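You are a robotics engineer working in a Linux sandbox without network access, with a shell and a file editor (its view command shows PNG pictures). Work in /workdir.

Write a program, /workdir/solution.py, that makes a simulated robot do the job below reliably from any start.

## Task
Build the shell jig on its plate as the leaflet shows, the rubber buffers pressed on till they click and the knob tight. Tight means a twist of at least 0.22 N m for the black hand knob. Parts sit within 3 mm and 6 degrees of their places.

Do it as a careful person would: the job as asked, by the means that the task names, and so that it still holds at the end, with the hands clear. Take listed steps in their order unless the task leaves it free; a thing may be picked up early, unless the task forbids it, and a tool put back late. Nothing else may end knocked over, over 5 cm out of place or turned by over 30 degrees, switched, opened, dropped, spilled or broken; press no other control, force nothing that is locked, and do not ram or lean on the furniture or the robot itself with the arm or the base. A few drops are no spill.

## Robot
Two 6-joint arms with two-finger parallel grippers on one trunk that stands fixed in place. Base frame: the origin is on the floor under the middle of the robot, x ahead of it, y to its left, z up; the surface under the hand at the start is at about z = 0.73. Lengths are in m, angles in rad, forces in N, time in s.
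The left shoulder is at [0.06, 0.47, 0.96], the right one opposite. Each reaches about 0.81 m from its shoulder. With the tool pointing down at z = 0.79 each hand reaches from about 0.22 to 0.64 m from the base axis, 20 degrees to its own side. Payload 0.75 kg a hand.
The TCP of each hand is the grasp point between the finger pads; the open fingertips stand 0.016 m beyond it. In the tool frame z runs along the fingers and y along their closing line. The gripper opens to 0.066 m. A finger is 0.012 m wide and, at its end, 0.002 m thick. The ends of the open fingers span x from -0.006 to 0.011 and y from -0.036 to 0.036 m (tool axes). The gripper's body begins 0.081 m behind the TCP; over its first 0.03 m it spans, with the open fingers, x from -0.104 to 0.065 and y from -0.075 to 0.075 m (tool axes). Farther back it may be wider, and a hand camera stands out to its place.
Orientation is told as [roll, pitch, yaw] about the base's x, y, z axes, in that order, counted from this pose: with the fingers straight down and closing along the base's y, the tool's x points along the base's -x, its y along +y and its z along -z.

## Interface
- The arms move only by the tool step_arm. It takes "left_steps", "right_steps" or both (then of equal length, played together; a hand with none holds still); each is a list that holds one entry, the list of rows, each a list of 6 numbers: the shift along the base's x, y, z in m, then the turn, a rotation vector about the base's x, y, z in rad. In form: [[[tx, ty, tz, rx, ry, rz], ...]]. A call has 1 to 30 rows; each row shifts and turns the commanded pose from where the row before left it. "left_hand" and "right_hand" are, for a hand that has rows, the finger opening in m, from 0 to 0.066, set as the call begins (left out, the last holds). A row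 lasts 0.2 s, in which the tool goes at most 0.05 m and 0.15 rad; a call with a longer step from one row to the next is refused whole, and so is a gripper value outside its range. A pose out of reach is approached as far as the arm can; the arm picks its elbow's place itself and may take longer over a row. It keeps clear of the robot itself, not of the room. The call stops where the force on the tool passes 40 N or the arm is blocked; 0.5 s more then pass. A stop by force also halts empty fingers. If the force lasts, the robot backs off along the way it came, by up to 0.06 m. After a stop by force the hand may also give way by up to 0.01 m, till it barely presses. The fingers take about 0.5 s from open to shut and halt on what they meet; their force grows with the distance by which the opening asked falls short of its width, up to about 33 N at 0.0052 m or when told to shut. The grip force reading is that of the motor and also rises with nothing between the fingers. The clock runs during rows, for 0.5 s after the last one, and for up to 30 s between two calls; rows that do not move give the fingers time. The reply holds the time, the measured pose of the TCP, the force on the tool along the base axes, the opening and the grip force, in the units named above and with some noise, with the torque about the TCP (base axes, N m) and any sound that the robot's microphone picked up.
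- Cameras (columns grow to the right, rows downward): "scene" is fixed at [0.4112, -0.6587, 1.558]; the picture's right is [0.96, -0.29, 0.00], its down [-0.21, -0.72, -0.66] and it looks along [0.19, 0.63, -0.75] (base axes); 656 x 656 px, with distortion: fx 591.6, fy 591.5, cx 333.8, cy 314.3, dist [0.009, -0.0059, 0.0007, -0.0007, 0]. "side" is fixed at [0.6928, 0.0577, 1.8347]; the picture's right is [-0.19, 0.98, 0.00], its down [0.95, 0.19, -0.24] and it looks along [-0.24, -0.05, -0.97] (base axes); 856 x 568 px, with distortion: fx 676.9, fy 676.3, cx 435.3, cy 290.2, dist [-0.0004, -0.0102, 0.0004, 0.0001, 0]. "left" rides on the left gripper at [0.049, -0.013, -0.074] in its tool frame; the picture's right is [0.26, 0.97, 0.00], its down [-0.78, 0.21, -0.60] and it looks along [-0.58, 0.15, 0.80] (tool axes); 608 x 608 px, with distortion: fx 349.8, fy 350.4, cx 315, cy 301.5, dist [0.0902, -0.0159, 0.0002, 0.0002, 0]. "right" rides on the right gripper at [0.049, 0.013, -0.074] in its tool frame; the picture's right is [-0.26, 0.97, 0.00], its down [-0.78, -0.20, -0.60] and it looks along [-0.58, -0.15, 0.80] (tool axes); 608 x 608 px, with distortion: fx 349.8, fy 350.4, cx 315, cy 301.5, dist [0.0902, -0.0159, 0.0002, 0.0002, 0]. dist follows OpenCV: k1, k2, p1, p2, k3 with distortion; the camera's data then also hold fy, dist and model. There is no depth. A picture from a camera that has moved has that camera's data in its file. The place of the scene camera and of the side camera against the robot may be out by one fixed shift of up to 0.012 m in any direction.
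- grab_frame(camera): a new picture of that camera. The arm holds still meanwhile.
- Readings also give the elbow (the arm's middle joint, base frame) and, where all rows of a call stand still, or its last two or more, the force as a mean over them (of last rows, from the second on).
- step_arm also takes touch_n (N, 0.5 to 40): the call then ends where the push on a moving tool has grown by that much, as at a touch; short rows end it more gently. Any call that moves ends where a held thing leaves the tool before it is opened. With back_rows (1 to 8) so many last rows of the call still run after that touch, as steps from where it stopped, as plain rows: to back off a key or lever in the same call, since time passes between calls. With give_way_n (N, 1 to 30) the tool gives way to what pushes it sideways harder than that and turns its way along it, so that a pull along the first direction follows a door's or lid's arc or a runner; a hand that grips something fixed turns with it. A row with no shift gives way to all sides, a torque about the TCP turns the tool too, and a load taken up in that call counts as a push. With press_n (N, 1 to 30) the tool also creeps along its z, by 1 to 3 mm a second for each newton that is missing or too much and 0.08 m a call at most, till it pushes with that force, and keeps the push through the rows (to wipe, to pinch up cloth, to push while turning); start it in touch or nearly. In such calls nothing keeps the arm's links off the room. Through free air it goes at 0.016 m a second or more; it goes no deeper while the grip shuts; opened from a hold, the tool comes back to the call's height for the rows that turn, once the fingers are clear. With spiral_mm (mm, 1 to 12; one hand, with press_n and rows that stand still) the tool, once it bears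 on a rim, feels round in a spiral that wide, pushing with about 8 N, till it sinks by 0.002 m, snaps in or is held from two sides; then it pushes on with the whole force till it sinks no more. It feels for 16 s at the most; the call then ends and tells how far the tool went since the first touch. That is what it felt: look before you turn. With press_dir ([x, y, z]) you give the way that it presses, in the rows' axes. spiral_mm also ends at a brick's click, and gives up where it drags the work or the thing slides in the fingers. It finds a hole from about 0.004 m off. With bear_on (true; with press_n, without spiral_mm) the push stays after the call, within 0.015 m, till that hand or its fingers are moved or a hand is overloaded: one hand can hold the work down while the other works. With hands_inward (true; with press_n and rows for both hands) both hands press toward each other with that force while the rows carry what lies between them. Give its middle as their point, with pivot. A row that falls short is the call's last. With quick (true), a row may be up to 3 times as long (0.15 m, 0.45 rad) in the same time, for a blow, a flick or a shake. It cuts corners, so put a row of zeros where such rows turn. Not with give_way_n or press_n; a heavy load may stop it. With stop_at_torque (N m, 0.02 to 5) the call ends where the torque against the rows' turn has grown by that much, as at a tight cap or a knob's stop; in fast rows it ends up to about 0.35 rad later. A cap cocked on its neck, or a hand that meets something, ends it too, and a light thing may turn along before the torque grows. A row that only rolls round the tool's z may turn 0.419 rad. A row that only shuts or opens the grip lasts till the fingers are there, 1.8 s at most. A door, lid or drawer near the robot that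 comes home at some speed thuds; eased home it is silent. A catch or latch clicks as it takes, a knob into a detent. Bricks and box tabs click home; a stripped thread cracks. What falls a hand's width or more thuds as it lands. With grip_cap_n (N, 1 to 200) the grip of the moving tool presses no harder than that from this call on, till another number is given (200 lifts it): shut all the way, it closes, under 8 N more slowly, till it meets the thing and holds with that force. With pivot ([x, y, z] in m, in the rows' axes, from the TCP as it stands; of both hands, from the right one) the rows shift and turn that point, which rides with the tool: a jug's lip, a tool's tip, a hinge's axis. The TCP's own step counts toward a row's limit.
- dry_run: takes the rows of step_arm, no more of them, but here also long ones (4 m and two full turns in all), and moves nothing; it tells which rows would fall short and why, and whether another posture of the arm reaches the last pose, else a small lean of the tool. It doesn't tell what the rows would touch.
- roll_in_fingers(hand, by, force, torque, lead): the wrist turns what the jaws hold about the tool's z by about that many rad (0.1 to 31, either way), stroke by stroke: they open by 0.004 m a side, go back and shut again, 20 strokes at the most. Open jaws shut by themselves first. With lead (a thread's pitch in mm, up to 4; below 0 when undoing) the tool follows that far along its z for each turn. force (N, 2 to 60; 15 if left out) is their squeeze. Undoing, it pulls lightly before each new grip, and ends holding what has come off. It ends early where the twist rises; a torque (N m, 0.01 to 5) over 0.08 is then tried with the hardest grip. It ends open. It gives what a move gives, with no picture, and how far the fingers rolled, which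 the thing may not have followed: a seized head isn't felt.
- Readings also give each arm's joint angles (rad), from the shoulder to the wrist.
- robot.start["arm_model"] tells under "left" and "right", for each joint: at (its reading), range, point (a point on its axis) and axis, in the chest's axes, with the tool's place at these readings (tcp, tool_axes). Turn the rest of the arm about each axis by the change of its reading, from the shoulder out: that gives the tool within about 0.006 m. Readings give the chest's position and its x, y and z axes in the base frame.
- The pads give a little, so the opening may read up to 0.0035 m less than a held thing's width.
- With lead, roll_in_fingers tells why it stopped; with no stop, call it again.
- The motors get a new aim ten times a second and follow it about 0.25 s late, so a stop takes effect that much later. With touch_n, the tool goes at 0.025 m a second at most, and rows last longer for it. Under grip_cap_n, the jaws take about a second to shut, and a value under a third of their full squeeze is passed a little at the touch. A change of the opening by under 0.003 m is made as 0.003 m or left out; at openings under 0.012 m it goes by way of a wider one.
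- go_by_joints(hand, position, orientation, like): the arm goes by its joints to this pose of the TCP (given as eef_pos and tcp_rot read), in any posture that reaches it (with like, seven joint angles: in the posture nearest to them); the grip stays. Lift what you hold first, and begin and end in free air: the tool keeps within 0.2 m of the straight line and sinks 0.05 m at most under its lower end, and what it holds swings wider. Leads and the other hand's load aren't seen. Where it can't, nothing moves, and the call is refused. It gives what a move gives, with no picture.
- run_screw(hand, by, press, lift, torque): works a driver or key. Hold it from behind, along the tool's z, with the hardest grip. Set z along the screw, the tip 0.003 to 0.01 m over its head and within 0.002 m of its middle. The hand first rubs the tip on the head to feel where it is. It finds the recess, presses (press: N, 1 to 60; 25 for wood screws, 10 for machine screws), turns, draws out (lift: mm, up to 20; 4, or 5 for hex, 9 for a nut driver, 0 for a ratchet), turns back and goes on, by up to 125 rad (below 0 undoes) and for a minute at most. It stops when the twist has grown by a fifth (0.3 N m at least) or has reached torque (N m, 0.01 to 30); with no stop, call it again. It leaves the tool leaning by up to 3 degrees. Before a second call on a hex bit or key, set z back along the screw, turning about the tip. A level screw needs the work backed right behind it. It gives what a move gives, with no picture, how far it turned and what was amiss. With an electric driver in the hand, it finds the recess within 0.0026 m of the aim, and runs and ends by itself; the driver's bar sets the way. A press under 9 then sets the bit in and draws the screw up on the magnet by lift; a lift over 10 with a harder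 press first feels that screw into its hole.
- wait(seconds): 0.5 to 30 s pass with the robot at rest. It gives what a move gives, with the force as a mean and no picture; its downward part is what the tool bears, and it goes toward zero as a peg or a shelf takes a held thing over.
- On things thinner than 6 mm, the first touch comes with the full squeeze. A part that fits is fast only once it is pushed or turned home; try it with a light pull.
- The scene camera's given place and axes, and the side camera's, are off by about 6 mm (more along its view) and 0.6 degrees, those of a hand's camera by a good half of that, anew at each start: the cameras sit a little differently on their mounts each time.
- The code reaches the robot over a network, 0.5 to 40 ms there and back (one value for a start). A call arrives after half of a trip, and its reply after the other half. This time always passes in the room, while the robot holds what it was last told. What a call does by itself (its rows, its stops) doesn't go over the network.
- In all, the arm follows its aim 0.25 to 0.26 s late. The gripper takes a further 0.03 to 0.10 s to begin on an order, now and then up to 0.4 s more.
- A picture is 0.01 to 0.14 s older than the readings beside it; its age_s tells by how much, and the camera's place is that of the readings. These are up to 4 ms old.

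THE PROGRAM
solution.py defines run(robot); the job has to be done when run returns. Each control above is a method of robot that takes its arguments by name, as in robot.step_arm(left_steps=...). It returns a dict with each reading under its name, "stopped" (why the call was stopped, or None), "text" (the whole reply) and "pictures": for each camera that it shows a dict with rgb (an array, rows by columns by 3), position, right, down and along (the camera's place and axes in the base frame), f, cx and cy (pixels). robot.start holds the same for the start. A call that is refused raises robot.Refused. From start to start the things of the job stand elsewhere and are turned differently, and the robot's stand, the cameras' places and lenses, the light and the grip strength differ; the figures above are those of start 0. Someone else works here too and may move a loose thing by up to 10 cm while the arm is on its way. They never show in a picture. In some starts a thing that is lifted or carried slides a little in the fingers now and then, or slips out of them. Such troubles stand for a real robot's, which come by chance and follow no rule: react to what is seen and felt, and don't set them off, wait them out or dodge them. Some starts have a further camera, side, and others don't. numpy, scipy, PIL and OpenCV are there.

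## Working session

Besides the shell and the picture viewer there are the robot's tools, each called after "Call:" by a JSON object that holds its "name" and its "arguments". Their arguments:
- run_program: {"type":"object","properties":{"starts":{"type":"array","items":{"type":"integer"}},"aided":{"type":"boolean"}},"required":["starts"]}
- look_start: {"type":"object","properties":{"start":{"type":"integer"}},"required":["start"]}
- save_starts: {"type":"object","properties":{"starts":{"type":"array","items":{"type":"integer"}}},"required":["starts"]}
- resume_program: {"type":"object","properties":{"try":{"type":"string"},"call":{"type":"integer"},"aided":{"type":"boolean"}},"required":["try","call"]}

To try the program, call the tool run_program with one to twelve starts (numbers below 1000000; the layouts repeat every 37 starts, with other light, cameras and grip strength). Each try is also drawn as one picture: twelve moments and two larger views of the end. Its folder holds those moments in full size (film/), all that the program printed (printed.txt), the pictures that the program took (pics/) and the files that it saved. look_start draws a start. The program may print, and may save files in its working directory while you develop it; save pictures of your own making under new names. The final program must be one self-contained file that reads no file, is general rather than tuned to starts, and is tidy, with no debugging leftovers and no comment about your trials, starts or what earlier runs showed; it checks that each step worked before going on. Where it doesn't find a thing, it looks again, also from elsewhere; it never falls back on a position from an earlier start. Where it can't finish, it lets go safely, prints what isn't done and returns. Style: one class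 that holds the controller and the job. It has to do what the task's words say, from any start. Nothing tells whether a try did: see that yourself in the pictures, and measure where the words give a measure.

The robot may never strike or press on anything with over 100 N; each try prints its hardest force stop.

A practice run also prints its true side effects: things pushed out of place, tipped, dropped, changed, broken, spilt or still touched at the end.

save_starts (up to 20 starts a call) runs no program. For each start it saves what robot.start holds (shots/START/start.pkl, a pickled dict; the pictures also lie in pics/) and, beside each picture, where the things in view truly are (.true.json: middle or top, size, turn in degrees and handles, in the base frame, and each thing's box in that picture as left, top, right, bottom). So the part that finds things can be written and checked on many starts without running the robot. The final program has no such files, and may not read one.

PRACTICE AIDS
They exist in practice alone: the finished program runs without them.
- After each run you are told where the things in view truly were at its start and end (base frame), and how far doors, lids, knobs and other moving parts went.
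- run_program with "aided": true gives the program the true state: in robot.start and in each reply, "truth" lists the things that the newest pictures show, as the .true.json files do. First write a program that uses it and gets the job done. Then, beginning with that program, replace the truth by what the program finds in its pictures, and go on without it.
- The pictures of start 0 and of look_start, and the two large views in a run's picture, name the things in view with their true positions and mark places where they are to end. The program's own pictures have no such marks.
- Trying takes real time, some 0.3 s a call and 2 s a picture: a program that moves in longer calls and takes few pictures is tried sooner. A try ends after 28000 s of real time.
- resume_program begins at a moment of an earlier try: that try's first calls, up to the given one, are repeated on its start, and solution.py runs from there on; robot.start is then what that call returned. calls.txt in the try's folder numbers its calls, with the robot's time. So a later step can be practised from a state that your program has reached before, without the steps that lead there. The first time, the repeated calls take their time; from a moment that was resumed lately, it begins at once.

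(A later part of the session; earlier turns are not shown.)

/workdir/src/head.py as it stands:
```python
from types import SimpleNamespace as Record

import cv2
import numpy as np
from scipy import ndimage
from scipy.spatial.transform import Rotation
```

```bash
cd /workdir && ls && wc -l src/*.py harness.py dev.py build.py && cat build.py harness.py
```

```text
G.pkl
a1.py
a2.py
a3.py
a4.py
b1.py
b2.py
b3.py
ba.py
ba0.pkl
ba1.pkl
ba2.pkl
ba2.py
ba3.py
base.py
build.py
cams.pkl
cams2.pkl
cams7.pkl
dev.py
e1.py
e2.py
e3.py
fing.pkl
harness.py
kin.py
lib0.py
m1.py
m2.py
meas.py
pics
runs
shots
solution.py
sp.py
src
start0
t.py
v
  123 src/c1_motion.py
   89 src/c2_room.py
   94 src/c3_look.py
  136 src/g1_shapes.py
  166 src/g2_view.py
  120 src/g3_arm.py
  143 src/g4_things.py
   10 src/g5_const.py
    7 src/head.py
   66 harness.py
   41 dev.py
    9 build.py
 1004 total
#!/usr/bin/env python3
import sys,glob,os
os.chdir('/workdir')
def core(): return ''.join(open(f).read() for f in ['src/head.py']+sorted(glob.glob('src/g*.py'))+sorted(glob.glob('src/c*.py')))
if __name__=='__main__':
    s=core()
    if len(sys.argv)>1: s+='\n\n'+open('harness.py').read()+'\n'+open(sys.argv[1]).read()
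    else: s+=open('src/tail.py').read()
    open('solution.py','w').write(s); compile(s,'solution.py','exec'); print(len(s.splitlines()),'lines')
import pickle,time,traceback,copy
np.set_printoptions(linewidth=200,suppress=True)
KINDS={'long rib':'long rib','low cross rib':'low rib','tall cross rib':'tall rib','stop post':'post','heel pin':'pin','brass sleeve':'sleeve','clamp strap':'strap','rubber buffer':'buffer','black hand knob':'knob'}
class Spy:
    def __init__(s,r): s.r=r; s.start=r.start; s.Refused=r.Refused; s.n=0; s.np=0; s.log=[]; s.truth=r.start.get('truth'); s.t0=time.time(); s.tr=0; s.things=s.start0=s.truth
    def __getattr__(s,name):
        f=getattr(s.r,name)
        def g(**k):
            t=time.time(); x=f(**k); s.tr+=time.time()-t; s.n+=1
            if name=='grab_frame': s.np+=1; s.pic=x['pictures'][k['camera']]
            if x.get('truth'): s.truth=x['truth']
            if name=='grab_frame' and k['camera']=='scene' and x.get('truth'): s.things=x['truth']
            s.log.append((name,k,{a:b for a,b in x.items() if a!='pictures'}))
            if x.get('stopped'): print('   STOPPED',s.n,x['stopped'])
            for l in x.get('text','').split('\n'):
                if 'sound' in l.lower() or 'microphone' in l.lower(): print('   SOUND',s.n,l)
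            return x
        return g
def mm(v): return (np.array(v)*1000).round(1)
def light(b):
    return Record(**{k:(v.copy() if isinstance(v,np.ndarray) else v) for k,v in vars(b).items() if k!='shape'})
class Dev(JigBuilder):
    def __init__(s,robot):
        super().__init__(Spy(robot)); s.views=[]; s.drives=[]
    def p(s,*a): print('[%d %.0fs]'%(s.robot.n,time.time()-s.robot.t0),*a,flush=True)
    def picture(s,camera):
        v=super().picture(camera); v.n=len(s.views); v.cam=camera; v.call=s.robot.n; v.truth=s.robot.truth; s.flush(); s.views.append(v)
        cv2.imwrite('im%03d.png'%v.n,s.robot.pic['rgb'][...,::-1]); return v
    def flush(s):
        if s.views and not hasattr(s.views[-1],'bodies'): s.note(s.views[-1])
    def note(s,v):
        v.bodies=[light(b) for b in s.bodies]
        for a in s.arms:
            if a.side==v.cam and a.mount is not None: v.hand=s.hand(a); v.gap=a.gap; v.q=a.q.copy(); v.load=a.load; v.mount=a.mount
    def look(s,arm):
        T=s.hand(arm); v=super().look(arm); d=twist_between(s.hand(arm),T); s.p('look',arm.side,'im',v.n,'score %.2f'%v.score,'corr',mm(d)); return v
    def send(s,arm,*a,**k):
        s.flush(); return super().send(arm,*a,**k)
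    def drive(s,arm,path,lead=0.0,**k):
        q0=arm.q.copy(); r=super().drive(arm,path,lead,**k)
        s.drives.append(Record(side=arm.side,n=s.robot.n,q0=q0,goal=path[-1],q=arm.q.copy(),aim=joints_for(arm.side,arm.aim),lead=lead,load=arm.load,k=k,rows=len(path),F=s.reading[arm.side+'_contact_force'],M=s.reading[arm.side+'_moment'])); return r
    def settle(s,arm,T,*a,**k):
        n=s.robot.n; d0=twist_between(s.hand(arm),T); r=super().settle(arm,T,*a,**k); s.p('  settle',r,s.robot.n-n,'from',mm(d0),'to',mm(twist_between(s.hand(arm),T))); return r
    def true_things(s):
        th=s.robot.things; lo=[t for t in s.robot.start0 if t['name']=='tall cross rib'][0]['centre']; O=np.array([lo[0]+0.01,lo[1]-0.259,0.742])
        return [Record(kind=KINDS[t['name']],c=apply(s.board.T,np.array(t['centre'])-O),raw=t) for t in th if t['name'] in KINDS]
    def dump(s):
        s.flush()
        pickle.dump(dict(views=[{k:x for k,x in vars(v).items() if k not in('image','hidden')} for v in s.views],drives=s.drives,log=s.robot.log,errors=[a.error for a in s.arms]),open('dev.pkl','wb'))
        print('real %.0f s, of it robot %.0f s, calls %d, pictures %d, sim %.0f s'%(time.time()-s.robot.t0,s.robot.tr,s.robot.n,s.robot.np,s.reading['time_s']))
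    def checkpoint(s,name):
        st={k:v for k,v in vars(s).items() if k not in('robot','shapes','map','views','drives','reading')}
        sh=[b.shape for b in s.bodies]
        for b in s.bodies: b.shape=None
        pickle.dump(st,open('ck_%s.pkl'%name,'wb'))
        for b,x in zip(s.bodies,sh): b.shape=x
        s.p('CHECKPOINT',name)
    def restore(s,data):
        vars(s).update(pickle.loads(data))
        for b in s.bodies: b.shape=s.shapes[b.kind]
        s.read(s.robot.start)
def run(robot):
    b=Dev(robot)
    try: main(b)
    except Exception: traceback.print_exc(file=__import__('sys').stdout)
    b.dump()
```

```bash
cd /workdir && cat src/head.py src/g1_shapes.py src/g2_view.py
```

```text
from types import SimpleNamespace as Record

import cv2
import numpy as np
from scipy import ndimage
from scipy.spatial.transform import Rotation

# ---------------------------------------------------------------- small geometry
EX, EY, EZ = np.eye(3)
STILL = np.eye(4)


def turn(vector):
    """Rotation matrix of a rotation vector."""
    return cv2.Rodrigues(np.asarray(vector, float))[0]


def turn_between(new, old):
    """Rotation vector that takes the axes `old` to the axes `new`."""
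    return Rotation.from_matrix(new @ old.T).as_rotvec()


def unit(v):
    return v / np.maximum(np.linalg.norm(v, axis=-1, keepdims=True), 1e-12)


def wrap(angle):
    return (angle + np.pi) % (2 * np.pi) - np.pi


def pose(R=None, p=(0, 0, 0)):
    T = np.eye(4)
    T[:3, 3] = p
    if R is not None:
        T[:3, :3] = R
    return T


def inverse(T):
    return pose(T[:3, :3].T, -T[:3, :3].T @ T[:3, 3])


def apply(T, points):
    return np.asarray(points, float) @ T[:3, :3].T + T[:3, 3]


def nudged(T, twist, about=None):
    """T turned by twist[:3] about a point (its origin by default) and shifted by twist[3:]."""
    about = T[:3, 3] if about is None else about
    R = turn(twist[:3])
    return pose(R @ T[:3, :3], about + R @ (T[:3, 3] - about) + twist[3:])


def twist_between(new, old):
    return np.r_[turn_between(new[:3, :3], old[:3, :3]), new[:3, 3] - old[:3, 3]]


# ---------------------------------------------------------------- shapes (drawn in mm)
def ring(outline, z):
    return np.c_[np.asarray(outline, float), np.full(len(outline), float(z))]


def circle(r, x=0, y=0, n=32):
    a = np.arange(n) * 2 * np.pi / n
    return np.c_[x + r * np.cos(a), y + r * np.sin(a)]


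def oblong(x0, x1, y0, y1, r=0):
    if not r:
        return np.array([(x1, y1), (x0, y1), (x0, y0), (x1, y0)], float)
    a = np.linspace(0, np.pi / 2, 6)
    middles = oblong(x0 + r, x1 - r, y0 + r, y1 - r)
    return np.vstack([m + r * np.c_[np.cos(a + k * np.pi / 2), np.sin(a + k * np.pi / 2)]
                      for k, m in enumerate(middles)])


def slab(outline, z0, z1):
    return [ring(outline, z0), ring(outline, z1)]


def lathe(profile, x=0, y=0):
    return [ring(circle(r, x, y), z) for r, z in profile]


def loft_edges(rings, step):
    """Points on the edges of a surface through rings, with tangents and both faces' normals."""
    rings = np.array(rings)
    along = np.roll(rings, -1, axis=1) - rings
    across = np.diff(rings, axis=0)
    faces = unit(np.cross(along[:-1] + along[1:], across))
    up = np.tile(EZ, (1, rings.shape[1], 1))
    rising = np.sign(across[:, 0, 2]) if len(rings) > 1 else [-1, 1]
    capped = np.concatenate([-up * rising[0], faces, up * rising[-1]])
    start, span, one, two = (np.concatenate([a.reshape(-1, 3), b.reshape(-1, 3)]) for a, b in (
        (rings, rings[:-1]), (along, across), (capped[:-1], faces), (capped[1:], np.roll(faces, 1, axis=1))))
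    length = np.linalg.norm(span, axis=1)
    count = np.floor(length / step + 0.9173).astype(int)
    k = np.repeat(np.arange(len(count)), count)
    share = (np.arange(len(k)) - np.repeat(np.cumsum(count) - count, count) + 0.5) / count[k]
    sharp = ((one * two).sum(1) < 0.9) | (len(rings) == 1)
    return start[k] + share[:, None] * span[k], unit(span[k]), one[k], two[k], sharp[k], length[k] / count[k]


def voxels(lofts, size):
    """The solid that the lofts enclose, as a grid that stays a little inside its surface."""
    points = np.vstack([r for rings in lofts for r in rings])
    low, high = points.min(0) - 2 * size, points.max(0) + 2 * size
    nx, ny, nz = np.ceil((high - low) / size).astype(int)
    grid = np.zeros((nz, ny, nx), np.uint8)
    for k in range(nz):
        z = low[2] + (k + 0.5) * size
        for rings in lofts:
            for a, b in zip(rings, rings[1:]):
                if (a[0, 2] < z) != (b[0, 2] < z):
                    cut = a + (b - a) * (z - a[0, 2]) / (b[0, 2] - a[0, 2])
                    corners = np.round(((cut[:, :2] - low[:2]) / size - 0.5) * 16).astype(np.int32)
                    grid[k] ^= cv2.fillPoly(np.zeros((ny, nx), np.uint8), [corners], 1, shift=4)
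        grid[k] = cv2.erode(grid[k], np.ones((3, 3), np.uint8))
    grid[1:-1] &= grid[2:] & grid[:-2]
    return Record(grid=grid > 0, low=low / 1000, high=high / 1000, size=size / 1000)


def thinned(points, size):
    cells = np.round(points / size).astype(np.int64)
    return points[np.unique(cells @ (1 << 40, 1 << 20, 1), return_index=True)[1]]


def shape(*pieces):
    """Edges, solids and skin of a thing. A piece is (lofts, frame, edge step, voxel size or None)."""
    edges, solids, skin = [], [], []
    for lofts, frame, step, size in pieces:
        R = frame[:3, :3]
        for rings in lofts:
            point, tangent, one, two, sharp, length = loft_edges(rings, step)
            edges.append((apply(frame, point / 1000), tangent @ R.T, one @ R.T, two @ R.T, sharp, length / 1000))
        if size:
            solid = voxels(lofts, size)
            cells = np.argwhere(solid.grid & ~ndimage.binary_erosion(solid.grid))[:, ::-1]
            solids.append((frame, solid))
            skin.append(apply(frame, solid.low + (cells + 0.5) * solid.size))
    point, tangent, one, two, sharp, length = (np.concatenate(c) for c in zip(*edges))
    return Record(point=point, tangent=tangent, one=one, two=two, sharp=sharp, length=length, solids=solids,
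                  skin=thinned(np.vstack([point] + skin), 0.0007), outline=thinned(point, 0.003))
# ---------------------------------------------------------------- pictures
def make_view(picture):
    axes = np.array([picture['right'], picture['down'], picture['along']], float).T
    image = cv2.GaussianBlur(np.asarray(picture['rgb'], np.float32), (0, 0), 0.6)
    return Record(T=pose(Rotation.from_matrix(axes).as_matrix(), picture['position']), image=image,
                  f=np.array([picture['f'], picture.get('fy', picture['f'])]),
                  centre=np.array([picture['cx'], picture['cy']]),
                  dist=np.array(picture.get('dist', np.zeros(5)), float),
                  hidden=np.zeros(image.shape[:2], bool))


def project(view, points):
    local = (points - view.T[:3, 3]) @ view.T[:3, :3]
    depth = np.maximum(local[:, 2], 1e-3)
    x, y = local[:, 0] / depth, local[:, 1] / depth
    k1, k2, p1, p2 = view.dist[:4]
    r2 = np.minimum(x * x + y * y, 2.5)
    gain = 1 + k1 * r2 + k2 * r2 * r2
    return np.c_[x * gain + 2 * p1 * x * y + p2 * (r2 + 2 * x * x),
                 y * gain + 2 * p2 * x * y + p1 * (r2 + 2 * y * y)] * view.f + view.centre


def rays(view, pixels):
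    matrix = np.array([[view.f[0], 0, view.centre[0]], [0, view.f[1], view.centre[1]], [0, 0, 1]])
    flat = cv2.undistortPoints(np.asarray(pixels, float).reshape(-1, 1, 2), matrix, view.dist).reshape(-1, 2)
    return unit(np.c_[flat, np.ones(len(flat))] @ view.T[:3, :3].T)


def on_level(view, pixels, z):
    """Where the rays through the pixels meet the level z."""
    way = rays(view, pixels)
    return view.T[:3, 3] + way * ((z - view.T[2, 3]) / np.minimum(way[:, 2], -1e-3))[:, None]


def in_sight(view, pixels):
    height, width = view.hidden.shape
    inside = ((pixels > 3) & (pixels < (width - 4, height - 4))).all(1)
    u, v = np.clip(pixels + 0.5, 0, (width - 1, height - 1)).astype(int).T
    return inside & ~view.hidden[v, u]


def covered(eye, points, bodies):
    """Which of the points lie behind one of the bodies, seen from the eye."""
    result = np.zeros(len(points), bool)
    for body in bodies:
        for frame, solid in body.shape.solids:
            into = inverse(body.T @ frame)
            start = apply(into, points)
            way = apply(into, eye) - start
            far = np.linalg.norm(way, axis=1)
            way = way / far[:, None] + 1e-9
            a, b = (solid.low - start) / way, (solid.high - start) / way
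            enter = np.maximum(np.minimum(a, b).max(1), 0.0007)
            leave = np.minimum(np.maximum(a, b).min(1), far)
            k = np.nonzero((leave > enter) & ~result)[0]
            if len(k):
                t = enter[k, None] + (leave - enter)[k, None] * np.linspace(0.01, 0.99, 24) ** 1.3
                cell = ((start[k, None] + t[..., None] * way[k, None] - solid.low) / solid.size).astype(int)
                cell = np.clip(cell, 0, np.array(solid.grid.shape[::-1]) - 1)
                result[k] = solid.grid[cell[..., 2], cell[..., 1], cell[..., 0]].any(1)
    return result


def visible_edges(view, body, bodies, spacing=3.0):
    """Indices of evenly spread edge points of the body that the view should show."""
    s = body.shape
    eye = apply(inverse(body.T), view.T[:3, 3])
    sight = eye - s.point
    one, two = (s.one * sight).sum(1) > 0, (s.two * sight).sum(1) > 0
    k = np.nonzero((one != two) | (s.sharp & one))[0]
    points = apply(body.T, s.point[k])
    pixels = project(view, points)
    keep = in_sight(view, pixels) & ((points - view.T[:3, 3]) @ view.T[:3, 2] > 0.015)
    k, points, pixels = k[keep], points[keep], pixels[keep]
    onward = project(view, points + (s.tangent[k] * s.length[k, None]) @ body.T[:3, :3].T)
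    count = np.floor(np.cumsum(np.minimum(np.linalg.norm(onward - pixels, axis=1) / spacing, 1)) + 0.5)
    keep = np.diff(count, prepend=0) > 0
    k, points = k[keep], points[keep]
    return k[~covered(view.T[:3, 3], points, bodies)]


def match_edges(view, points, tangents, sigma):
    """For each edge point: how far off (px) the likeliest edge of the picture runs, how that
    changes as the point moves (px per m), and how far the match can be trusted."""
    pixels = project(view, points)
    along = unit(project(view, points + 1e-4 * tangents) - pixels)
    normal = np.c_[-along[:, 1], along[:, 0]]
    reach = int(np.ceil(2.5 * sigma))
    offsets = np.arange(-reach - 1.5, reach + 2)
    lines = []
    for side in (-1.5, 0, 1.5):
        at = (pixels[:, None] + side * along[:, None] + offsets[:, None] * normal[:, None]).astype(np.float32)
        lines.append(cv2.remap(view.image, at[..., 0], at[..., 1], cv2.INTER_LINEAR, borderMode=cv2.BORDER_REPLICATE))
    profile = sum(lines) / 3
    step = np.linalg.norm(np.diff(profile, axis=1), axis=2)
    a, b, c = step[:, :-2], step[:, 1:-1], step[:, 2:]
    slant = np.linalg.norm(lines[2] - lines[0], axis=2)
    slant = (slant[:, 1:-2] + slant[:, 2:-1]) / 6
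    strength = np.maximum(b - 1.5 * slant, 0) * ((b > a) & (b >= c) & (b > 3.5))
    off = np.arange(-reach, reach + 1) + np.clip(0.5 * (a - c) / np.minimum(a - 2 * b + c, -1e-6), -0.5, 0.5)
    weight = (strength / (strength + 8)) ** 2 * np.exp(-0.5 * (off / sigma) ** 2)
    best = np.arange(len(points)), weight.argmax(1)
    off = off[best]
    trust = weight[best] / (weight.sum(1) + 0.1) * in_sight(view, pixels + off[:, None] * normal)
    slope = np.stack([((project(view, points + 1e-5 * e) - pixels) * normal).sum(1) for e in np.eye(3)], 1) / 1e-5
    return off, slope, trust


def edge_points(view, movers, bodies, spacing=3.0):
    picks = [(body, visible_edges(view, body, bodies, spacing)) for body in movers]
    return (np.vstack([apply(body.T, body.shape.point[k]) for body, k in picks]),
            np.vstack([body.shape.tangent[k] @ body.T[:3, :3].T for body, k in picks]))


def as_if_moved(view, motion):
    """The view in which things look as if they had made the motion."""
    return Record(**{**vars(view), 'T': inverse(motion) @ view.T})


def align(view, movers, bodies, centre, spread, reach, motion=STILL):
    """The motion that lays the movers' edges on the picture's. `spread` is its covariance beforehand,
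    as a twist about `centre`; `reach` is how far (px) edges are sought at first."""
    stiffness = np.linalg.inv(spread)
    coarse = np.geomspace(max(reach, 1.2), 1.2, 2 + int(4 * np.log(max(reach, 1.2))))
    for sigmas in (coarse, (1.2, 0.8, 0.8)):
        points, tangents = edge_points(as_if_moved(view, motion), movers, bodies)
        if len(points) < 8:
            return Record(motion=STILL, spread=spread, score=0.0, count=0)
        for sigma in sigmas:
            off, slope, trust = match_edges(as_if_moved(view, motion), points, tangents, sigma)
            rows = np.c_[np.cross(points - centre, slope), slope]
            weight = trust / ((2.5 * sigma) ** 2 + (slope ** 2).sum(1) * 0.0005 ** 2)
            known = stiffness + rows.T @ (rows * weight[:, None])
            twist = twist_between(motion @ pose(p=centre), pose(p=centre))
            motion = motion @ nudged(STILL, np.linalg.solve(known, rows.T @ (weight * off) - stiffness @ twist), centre)
    return Record(motion=motion, spread=np.linalg.inv(known), score=trust.mean(), count=len(points))


def edge_maps(view):
    """For twelve directions, how near each pixel is to an edge across that direction."""
    smooth = cv2.GaussianBlur(view.image, (0, 0), 1.0)
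    gx, gy = cv2.Sobel(smooth, cv2.CV_32F, 1, 0) / 8, cv2.Sobel(smooth, cv2.CV_32F, 0, 1) / 8
    maps = []
    for a in np.arange(12) * np.pi / 12:
        across = np.linalg.norm(gx * np.cos(a) + gy * np.sin(a), axis=2)
        edge = np.maximum(across - 2 * np.linalg.norm(gy * np.cos(a) - gx * np.sin(a), axis=2), 0)
        edge = cv2.dilate(edge / (edge + 4) * ~view.hidden, np.ones((5, 5)))
        maps.append(np.pad(cv2.GaussianBlur(edge, (0, 0), 2.5), 1))
    return np.array(maps)


def search(view, movers, bodies, centre, spread, tries):
    """Like `align`, for a motion that may be large: the likeliest of many are followed up."""
    points, tangents = edge_points(view, movers, bodies, 12)
    along = project(view, points + 1e-4 * tangents) - project(view, points)
    direction = np.round(np.arctan2(along[:, 0], -along[:, 1]) * 12 / np.pi).astype(int) % 12
    twists = np.random.default_rng(0).multivariate_normal(np.zeros(6), 1.5 * spread, tries)
    maps, scores = edge_maps(view), []
    for some in np.array_split(twists, tries // 500):
        moved = (points - centre) @ Rotation.from_rotvec(some[:, :3]).as_matrix().transpose(0, 2, 1)
        pixels = project(view, (moved + centre + some[:, None, 3:]).reshape(-1, 3)).reshape(len(some), -1, 2)
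        u, v = np.clip(pixels + 1.5, 0, np.array(maps.shape[:0:-1]) - 1).astype(int).transpose(2, 0, 1)
        scores.append(maps[direction, v, u].sum(1))
    fits = [align(view, movers, bodies, centre, spread, 7, nudged(STILL, twists[k], centre))
            for k in np.argsort(-np.concatenate(scores))[:6]]
    return max(fits, key=lambda fit: fit.score ** 2 * fit.count)
```

```bash
cd /workdir && cat src/g3_arm.py src/g4_things.py src/g5_const.py
```

```text
# ---------------------------------------------------------------- the arms
SHOULDER = {'left': np.array([0.06, 0.47, 0.96]), 'right': np.array([0.06, -0.47, 0.96])}
MIRROR = {'left': np.array([-1, 1, 1, -1, 1, -1]), 'right': np.ones(6)}
AXES = np.array([EZ, EY, EY, EZ, EY, EZ])
LINKS = np.array([(0, 0, 0), (0, 0, 0), (0.0595, 0, 0.3), (0, 0, 0.3), (0, 0, 0), (0, 0, 0)])
UPPER_ARM, FOREARM, WRIST_TO_TCP = np.linalg.norm(LINKS[2]), LINKS[3, 2], 0.1997

# What is unknown of an arm: where its joints read zero, how they sag, where its base and its hand sit,
# and a small rest that changes from move to move.
ZERO, SAG, BASE, TOOL, REST = np.s_[:6], np.s_[6:12], np.s_[12:15], np.s_[15:21], np.s_[21:27]
ERROR_SPREAD = np.r_[0.025, 0.02, 0.02, [0.05] * 3, 0, [0.002] * 2, [0.008] * 3, [0.012] * 3, [0.008] * 3, [0.001] * 3,
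                     [0.001] * 3, [0.0005] * 3]


def chain(side, q):
    """The TCP's pose, and each joint's axis and place, at the joint angles q."""
    R, p, axes, places = np.eye(3), SHOULDER[side], [], []
    for angle, axis, link in zip(q, AXES, LINKS):
        p = p + R @ link
        R = R @ turn(axis * angle)
        axes.append(R @ axis)
        places.append(p)
    return pose(R, p + WRIST_TO_TCP * R[:, 2]), np.array(axes), np.array(places)


def joints_for(side, T):
    """Joint angles that bring the TCP to T, or as near as the stretched arm gets."""
    x, y, z = T[:3, 3] - WRIST_TO_TCP * T[:3, 2] - SHOULDER[side]
    far = (x * x + y * y + z * z - UPPER_ARM ** 2 - FOREARM ** 2) / (2 * UPPER_ARM * FOREARM)
    bend, kink = np.arccos(np.clip(far, -1, 1)), np.arctan2(LINKS[2, 0], LINKS[2, 2])
    waist = np.arctan2(y, x)
    lift = np.arctan2(np.hypot(x, y), z) - np.arctan2(FOREARM * np.sin(bend), UPPER_ARM + FOREARM * np.cos(bend))
    R = (turn(EZ * waist) @ turn(EY * (lift + bend))).T @ T[:3, :3]
    return np.array([waist, lift - kink, bend + kink, np.arctan2(R[1, 2], R[0, 2]),
                     np.arccos(np.clip(R[2, 2], -1, 1)), np.arctan2(R[2, 1], -R[2, 0])])


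def torques(side, q, point, force):
    """The joint torques that push with a force at a point."""
    _, axes, places = chain(side, q)
    return np.cross(axes, point - places) @ force


def weight_torques(side, q, load=0.0):
    """The joint torques that carry the arm and a load (kg) in its hand."""
    T, axes, places = chain(side, q)
    masses = ((places[1:3].mean(0), 0.8, 2), (places[2:4].mean(0), 0.75, 3),
              (apply(T, (-0.025, 0, -0.11)), 0.75, 6), (apply(T, (0, 0, 0.05)), load, 6))
    return sum(9.81 * mass * np.cross(axes, at - places)[:, 2] * (np.arange(6) < borne_by)
               for at, mass, borne_by in masses)


def true_hand(side, q, error, load=0.0):
    """Where the hand truly is when the joints read q."""
    T = chain(side, q + error[ZERO] - error[SAG] * weight_torques(side, q, load))[0]
    T = T @ nudged(np.eye(4), error[TOOL] + error[REST])
    return pose(T[:3, :3], T[:3, 3] + error[BASE])


def joints_to_read(side, T, error, load=0.0):
    """What the joints read when the hand truly is at T."""
    T = pose(T[:3, :3], T[:3, 3] - error[BASE]) @ inverse(nudged(np.eye(4), error[TOOL] + error[REST]))
    q = joints_for(side, T) - error[ZERO]
    return q + error[SAG] * weight_torques(side, q, load)


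def error_slopes(side, q, error, load, about):
    """How the hand turns about a point and shifts with each of the arm's errors."""
    T, axes, places = chain(side, q + error[ZERO])
    about = about - error[BASE]
    joints = np.c_[axes, np.cross(axes, about - places)]
    own = T[:3, :3].T
    tool = np.r_[np.c_[own, np.cross(own, about - T[:3, 3])], np.c_[0 * own, own]]
    return np.r_[joints, -joints * weight_torques(side, q, load)[:, None], np.eye(6)[3:], tool, tool].T


LOWEST = np.array([-1.9, -1.6, 0.36, -2.7, 0.3, -2.85])
HIGHEST = np.array([1.9, 1.15, 2.75, 2.7, 2.05, 2.85])
STIFFNESS = np.array([45, 125, 100, 20, 55, 15])
# A joint sags under the weight that it carries, and trails its aim by its friction (rad, rad per N m).
DROOP = np.array([0, 0.0029, 0.0023, 0.011, 0.005, 0.02])
FRICTION = np.array([0.0028, 0.0045, 0.007, 0.003, 0.003, 0.003])
LOAD_FRICTION = np.array([0, 0.0015, 0, 0, 0, 0])
SCATTER = np.array([0.0012, 0.0025, 0.004, 0.003, 0.003, 0.003])


def usual_lag(side, q, way, load):
    own, carried = weight_torques(side, q), weight_torques(side, q, load)
    return way * (FRICTION + LOAD_FRICTION * np.abs(carried)) + DROOP * own + (carried - own) / STIFFNESS


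def fewest_steps(effect, wanted):
    """The joint steps that come nearest to what is wanted, with the scatter of each moving joint counted in."""
    scatter = (SCATTER * np.linalg.norm(effect, axis=0)) ** 2
    choices = []
    for moving in np.array(list(np.ndindex((2,) * 6))[1:]):
        part = effect * moving
        step = np.linalg.solve(part.T @ part + np.eye(6) * 0.006 ** 2, part.T @ wanted)
        choices.append((((part @ step - wanted) ** 2).sum() + 0.25 * scatter @ moving, step))
    return min(choices, key=lambda choice: choice[0])[1]


def tool_axes(heading, lean, roll=0.0):
    """Fingers down, leaning toward a heading, and rolled about their length."""
    return turn(EZ * heading) @ turn(-EY * lean) @ np.diag([-1.0, 1, -1]) @ turn(EZ * roll)


def heading_to(side, point):
    return np.arctan2(*(point - SHOULDER[side])[1::-1])


def shifted(T, by):
    return pose(T[:3, :3], T[:3, 3] + by)


def between(start, end, step):
    """Poses along the straight way from start (left out) to end."""
    twist = twist_between(end, start)
    count = int(np.ceil(max(np.linalg.norm(twist[3:]), 0.2 * np.linalg.norm(twist[:3]), 1e-9) / step))
    return [nudged(start, twist * k / count) for k in range(1, count + 1)]
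# ---------------------------------------------------------------- the kit (mm)
# The board's frame lies on the mat under the middle of the jig; a part's lies in the middle of its foot.
MAT, MAT_THICK = (-176.5, 138.5, -404.5, 405), 12
PLATE, PLATE_TOP = (-100, 100, -203.3, 170.2), 14.7
BLOCK, BLOCK_TOP = (84.9, 124.7, -375.2, -245.5), 11.7
POST_Y, STUD_Y, PIN_Y, STUD_HIGH = 148.2, -158.3, -186.3, 41.3
SLOT_X, RIB_Y, PEG_X = 24, 62, 56
SHELF = {'low rib': 72.1, 'tall rib': 94.9}
RACK = ('low rib', 'tall rib', 'low rib', 'long rib', 'long rib')
RACK_X, RACK_Y, RACK_PITCH = -10, 216, 43
SHELL = (98, 125, 135)
UPRIGHT = pose(turn(EX * np.pi / 2))


def bore(r, x, y, top, bottom, chamfer=1.2):
    return lathe([(r + chamfer, top), (r, top - chamfer), (r, bottom)], x, y)


def board_shape():
    plate = [slab(oblong(*PLATE, 8), 0, PLATE_TOP), bore(5.2, 0, POST_Y, PLATE_TOP, 4),
             bore(4.2, 0, PIN_Y, PLATE_TOP, 4)]
    for x in (-SLOT_X, SLOT_X):
        plate.append([ring(oblong(x - 6.4 - wider, x + 6.4 + wider, -60.6 - wider, 60.6 + wider), PLATE_TOP - deep)
                      for wider, deep in ((1.2, 0), (0, 1.2), (0, 10.7))])
    block = [slab(oblong(*BLOCK, 3), 0, BLOCK_TOP), bore(5.2, 104, -270.8, BLOCK_TOP, 2, 0.1),
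             bore(4.2, 104, -345.1, BLOCK_TOP, 2, 0.1)]
    stud = [lathe([(3.9, PLATE_TOP), (3.9, PLATE_TOP + STUD_HIGH - 1), (2.9, PLATE_TOP + STUD_HIGH)], 0, STUD_Y)]
    cheeks = [slab(oblong(-12, 12, -3.2, 3.2) + (RACK_X + x, RACK_Y + RACK_PITCH * k + y), 0, 21.5)
              for k in range(len(RACK)) for x in (-45, 45) for y in (-10.2, 10.2)]
    printed = [[ring(oblong(-88.9, -71, -187.9, -112.9), PLATE_TOP)], [ring(oblong(MAT[0], -162.3, -75.4, 75.4), 0)],
               [ring(oblong(*MAT), 0)]]
    return shape((plate, STILL, 1.5, 0.7), (block, STILL, 1.5, 0.7), (stud, STILL, 1.5, 0.5),
                 (cheeks, STILL, 2, 0.8), (printed, STILL, 2, None))


def arc(wide, high, x0, x1, n):
    t = np.linspace(np.arccos(x0 / wide), np.arccos(x1 / wide), n)
    return np.c_[wide * np.cos(t), high * np.sin(t)]


def rib_piece(half):
    return [slab(np.vstack([half, half[::-1] * (-1, 1)]), -6, 6)], UPRIGHT, 2, 0.6


def long_rib_shape():
    wide, high = np.array(SHELL[1:]) * np.sqrt(1 - (SLOT_X / SHELL[0]) ** 2)
    slot, floor, chamfer = 6.3, 54.6, 3

    def lip(x, lower=0.0):
        return x, high * np.sqrt(1 - (x / wide) ** 2) - chamfer - lower

    return shape(rib_piece(np.vstack([
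        [(60, -10), (60, 0)], arc(wide, high, wide, RIB_Y + slot + chamfer, 16),
        [lip(RIB_Y + slot, 1.5), (RIB_Y + slot, floor), (RIB_Y - slot, floor), lip(RIB_Y - slot)],
        arc(wide, high, RIB_Y - slot - chamfer, slot + chamfer, 8), [lip(slot), (slot, floor)]])))


def cross_rib_shape(kind, y):
    wide, high = np.array(SHELL[::2]) * np.sqrt(1 - (y / SHELL[1]) ** 2)
    shelf, slot, wall = SHELF[kind], 6.5, 43
    half = np.vstack([[(SLOT_X - slot, 0), (SLOT_X - slot, 55.8), (SLOT_X + slot, 55.8), (SLOT_X + slot, 0)],
                      arc(wide, high, wide, wide * np.sqrt(1 - (shelf / high) ** 2), 12), [(wall, shelf)],
                      arc(wide, high, wall, 3, 9)])
    pegs = [lathe([(3.8, shelf), (3.8, shelf + 9), (2.8, shelf + 10)], x) for x in (-PEG_X, PEG_X)]
    return shape(rib_piece(half), (pegs, STILL, 1.5, 0.5))


def star(inset):
    a = np.arange(60) * np.pi / 30
    r = np.interp(np.abs(wrap(5 * a)), np.linspace(0, np.pi, 7), (19.7, 19.6, 19.2, 18.4, 17.5, 17.1, 16.9)) - inset
    return np.c_[r * np.cos(a), r * np.sin(a)]


def kit_shapes():
    def small(*lofts):
        return shape((lofts, STILL, 1, 0.4))

    return {
        'board': board_shape(),
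        'long rib': long_rib_shape(),
        'tall rib': cross_rib_shape('tall rib', 0),
        'low rib': cross_rib_shape('low rib', RIB_Y),
        'buffer': small(lathe([(4, 10), (4, 0.5), (4.5, 0), (10, 0), (10, 14), (7, 17)])),
        'post': small(lathe([(4, 0), (5, 1), (5, 10), (10, 10), (10, 38), (8, 40)])),
        'pin': small(lathe([(3, 0), (4, 1), (4, 10), (7, 10), (7, 28), (4, 28), (4, 37), (3, 38)])),
        'sleeve': small(lathe([(9, 0), (9, 18)]), lathe([(5.4, 18), (4.4, 17), (4.4, 1), (5.4, 0)])),
        'strap': small(slab(oblong(-36.5, 36.5, -13, 13, 3), 0, 12),
                       bore(4.4, 3.5, 0, 12, 0), bore(4.4, -24.6, 0, 12, 0)),
        'knob': small(lathe([(8.2, 0), (8.2, 9.3)]), [ring(star(0), 9.3), ring(star(0), 21.3), ring(star(2.7), 24)]),
    }


# ---------------------------------------------------------------- the hand (mm, tool frame)
OPEN = 0.066
# Cuts through a finger: z, x from and to, and y from and to, counted outward from its pad.
FINGER = ((17, -2.3, 7.7, 0, 1.75), (-30, -18.7, 17.2, 4.35, 22), (-47, -23, 23, 6, 23.5), (-51.5, -24, 32, 6.5, 22),
          (-68, -16, 22, 5.5, 29))


def finger_rings(sign):
    return [ring(oblong(x0, x1, *sorted((sign * y0, sign * y1))), z) for z, x0, x1, y0, y1 in FINGER[::-1]]


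def fingertips_shape(gap):
    """The outlines of both fingers' ends, by which a hand's camera finds how it sits."""
    tips = shape(*(([finger_rings(sign)[-2:]], pose(p=sign * gap / 2 * EY), 0.6, None) for sign in (-1, 1)))
    tips.sharp[:] = False
    at_root = tips.point[:, 2] < (FINGER[1][0] + 0.5) / 1000
    tips.one[at_root] = tips.two[at_root]
    return tips


def skin_points(rings, step):
    """Points all over a surface through rings."""
    levels = [a + (b - a) * t for a, b in zip(rings, rings[1:])
              for t in np.linspace(0, 1, 2 + int(abs(b[0, 2] - a[0, 2]) / step))]
    return thinned(np.vstack([loft_edges([level], step)[0] for level in levels]), step) / 1000


FINGER_SKIN = np.vstack([skin_points(finger_rings(1)[-2:], 2.5), skin_points(finger_rings(1)[:-1], 5)])
PALM_SKIN = np.vstack([skin_points(slab(oblong(-27, 20, -75, 75), -100, -75), 8),
                       skin_points(slab(oblong(-104, -30, -26, 26), -142, -92), 9),
                       skin_points(slab(oblong(20, 64, -25, 25), -93, -71), 6),
                       skin_points(slab(circle(38), -235, -100), 14)])


def hand_skin(gap):
    finger = FINGER_SKIN + gap / 2 * EY
    return np.vstack([finger, finger * (1, -1, 1), PALM_SKIN])


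def finger_mask(view, hand, gap):
    """Which pixels of a hand's own camera its fingers fill."""
    mask = np.zeros(view.hidden.shape, np.uint8)
    for sign in (-1, 1):
        rings = finger_rings(sign)
        for piece in zip(rings, rings[1:]):
            points = apply(hand, loft_edges(piece, 2)[0] / 1000 + sign * gap / 2 * EY)
            local = apply(inverse(view.T), points)
            pixels = project(view, points[local[:, 2] > 0.4 * np.linalg.norm(local, axis=1)])
            if len(pixels) > 2:
                cv2.fillConvexPoly(mask, cv2.convexHull(np.round(pixels).astype(np.int32)), 1)
    return cv2.dilate(mask, np.ones((7, 7), np.uint8)) > 0


PAD = np.array([0.0027, 0, 0.012])
# The height map: its corner and size in the board's frame, how far the hands may go ahead and to the
# left, and the margins that it tells apart (mm).
MAP_CORNER, MAP_SIZE, BOUNDS = (-420, -680), (700, 1330), (240, 600)
MARGINS = (0, 1, 2, 3, 5, 8, 12, 16)
TABLE_TOP, TRUNK_FRONT, TRUNK_TOP = 0.73, 0.185, 0.835
```

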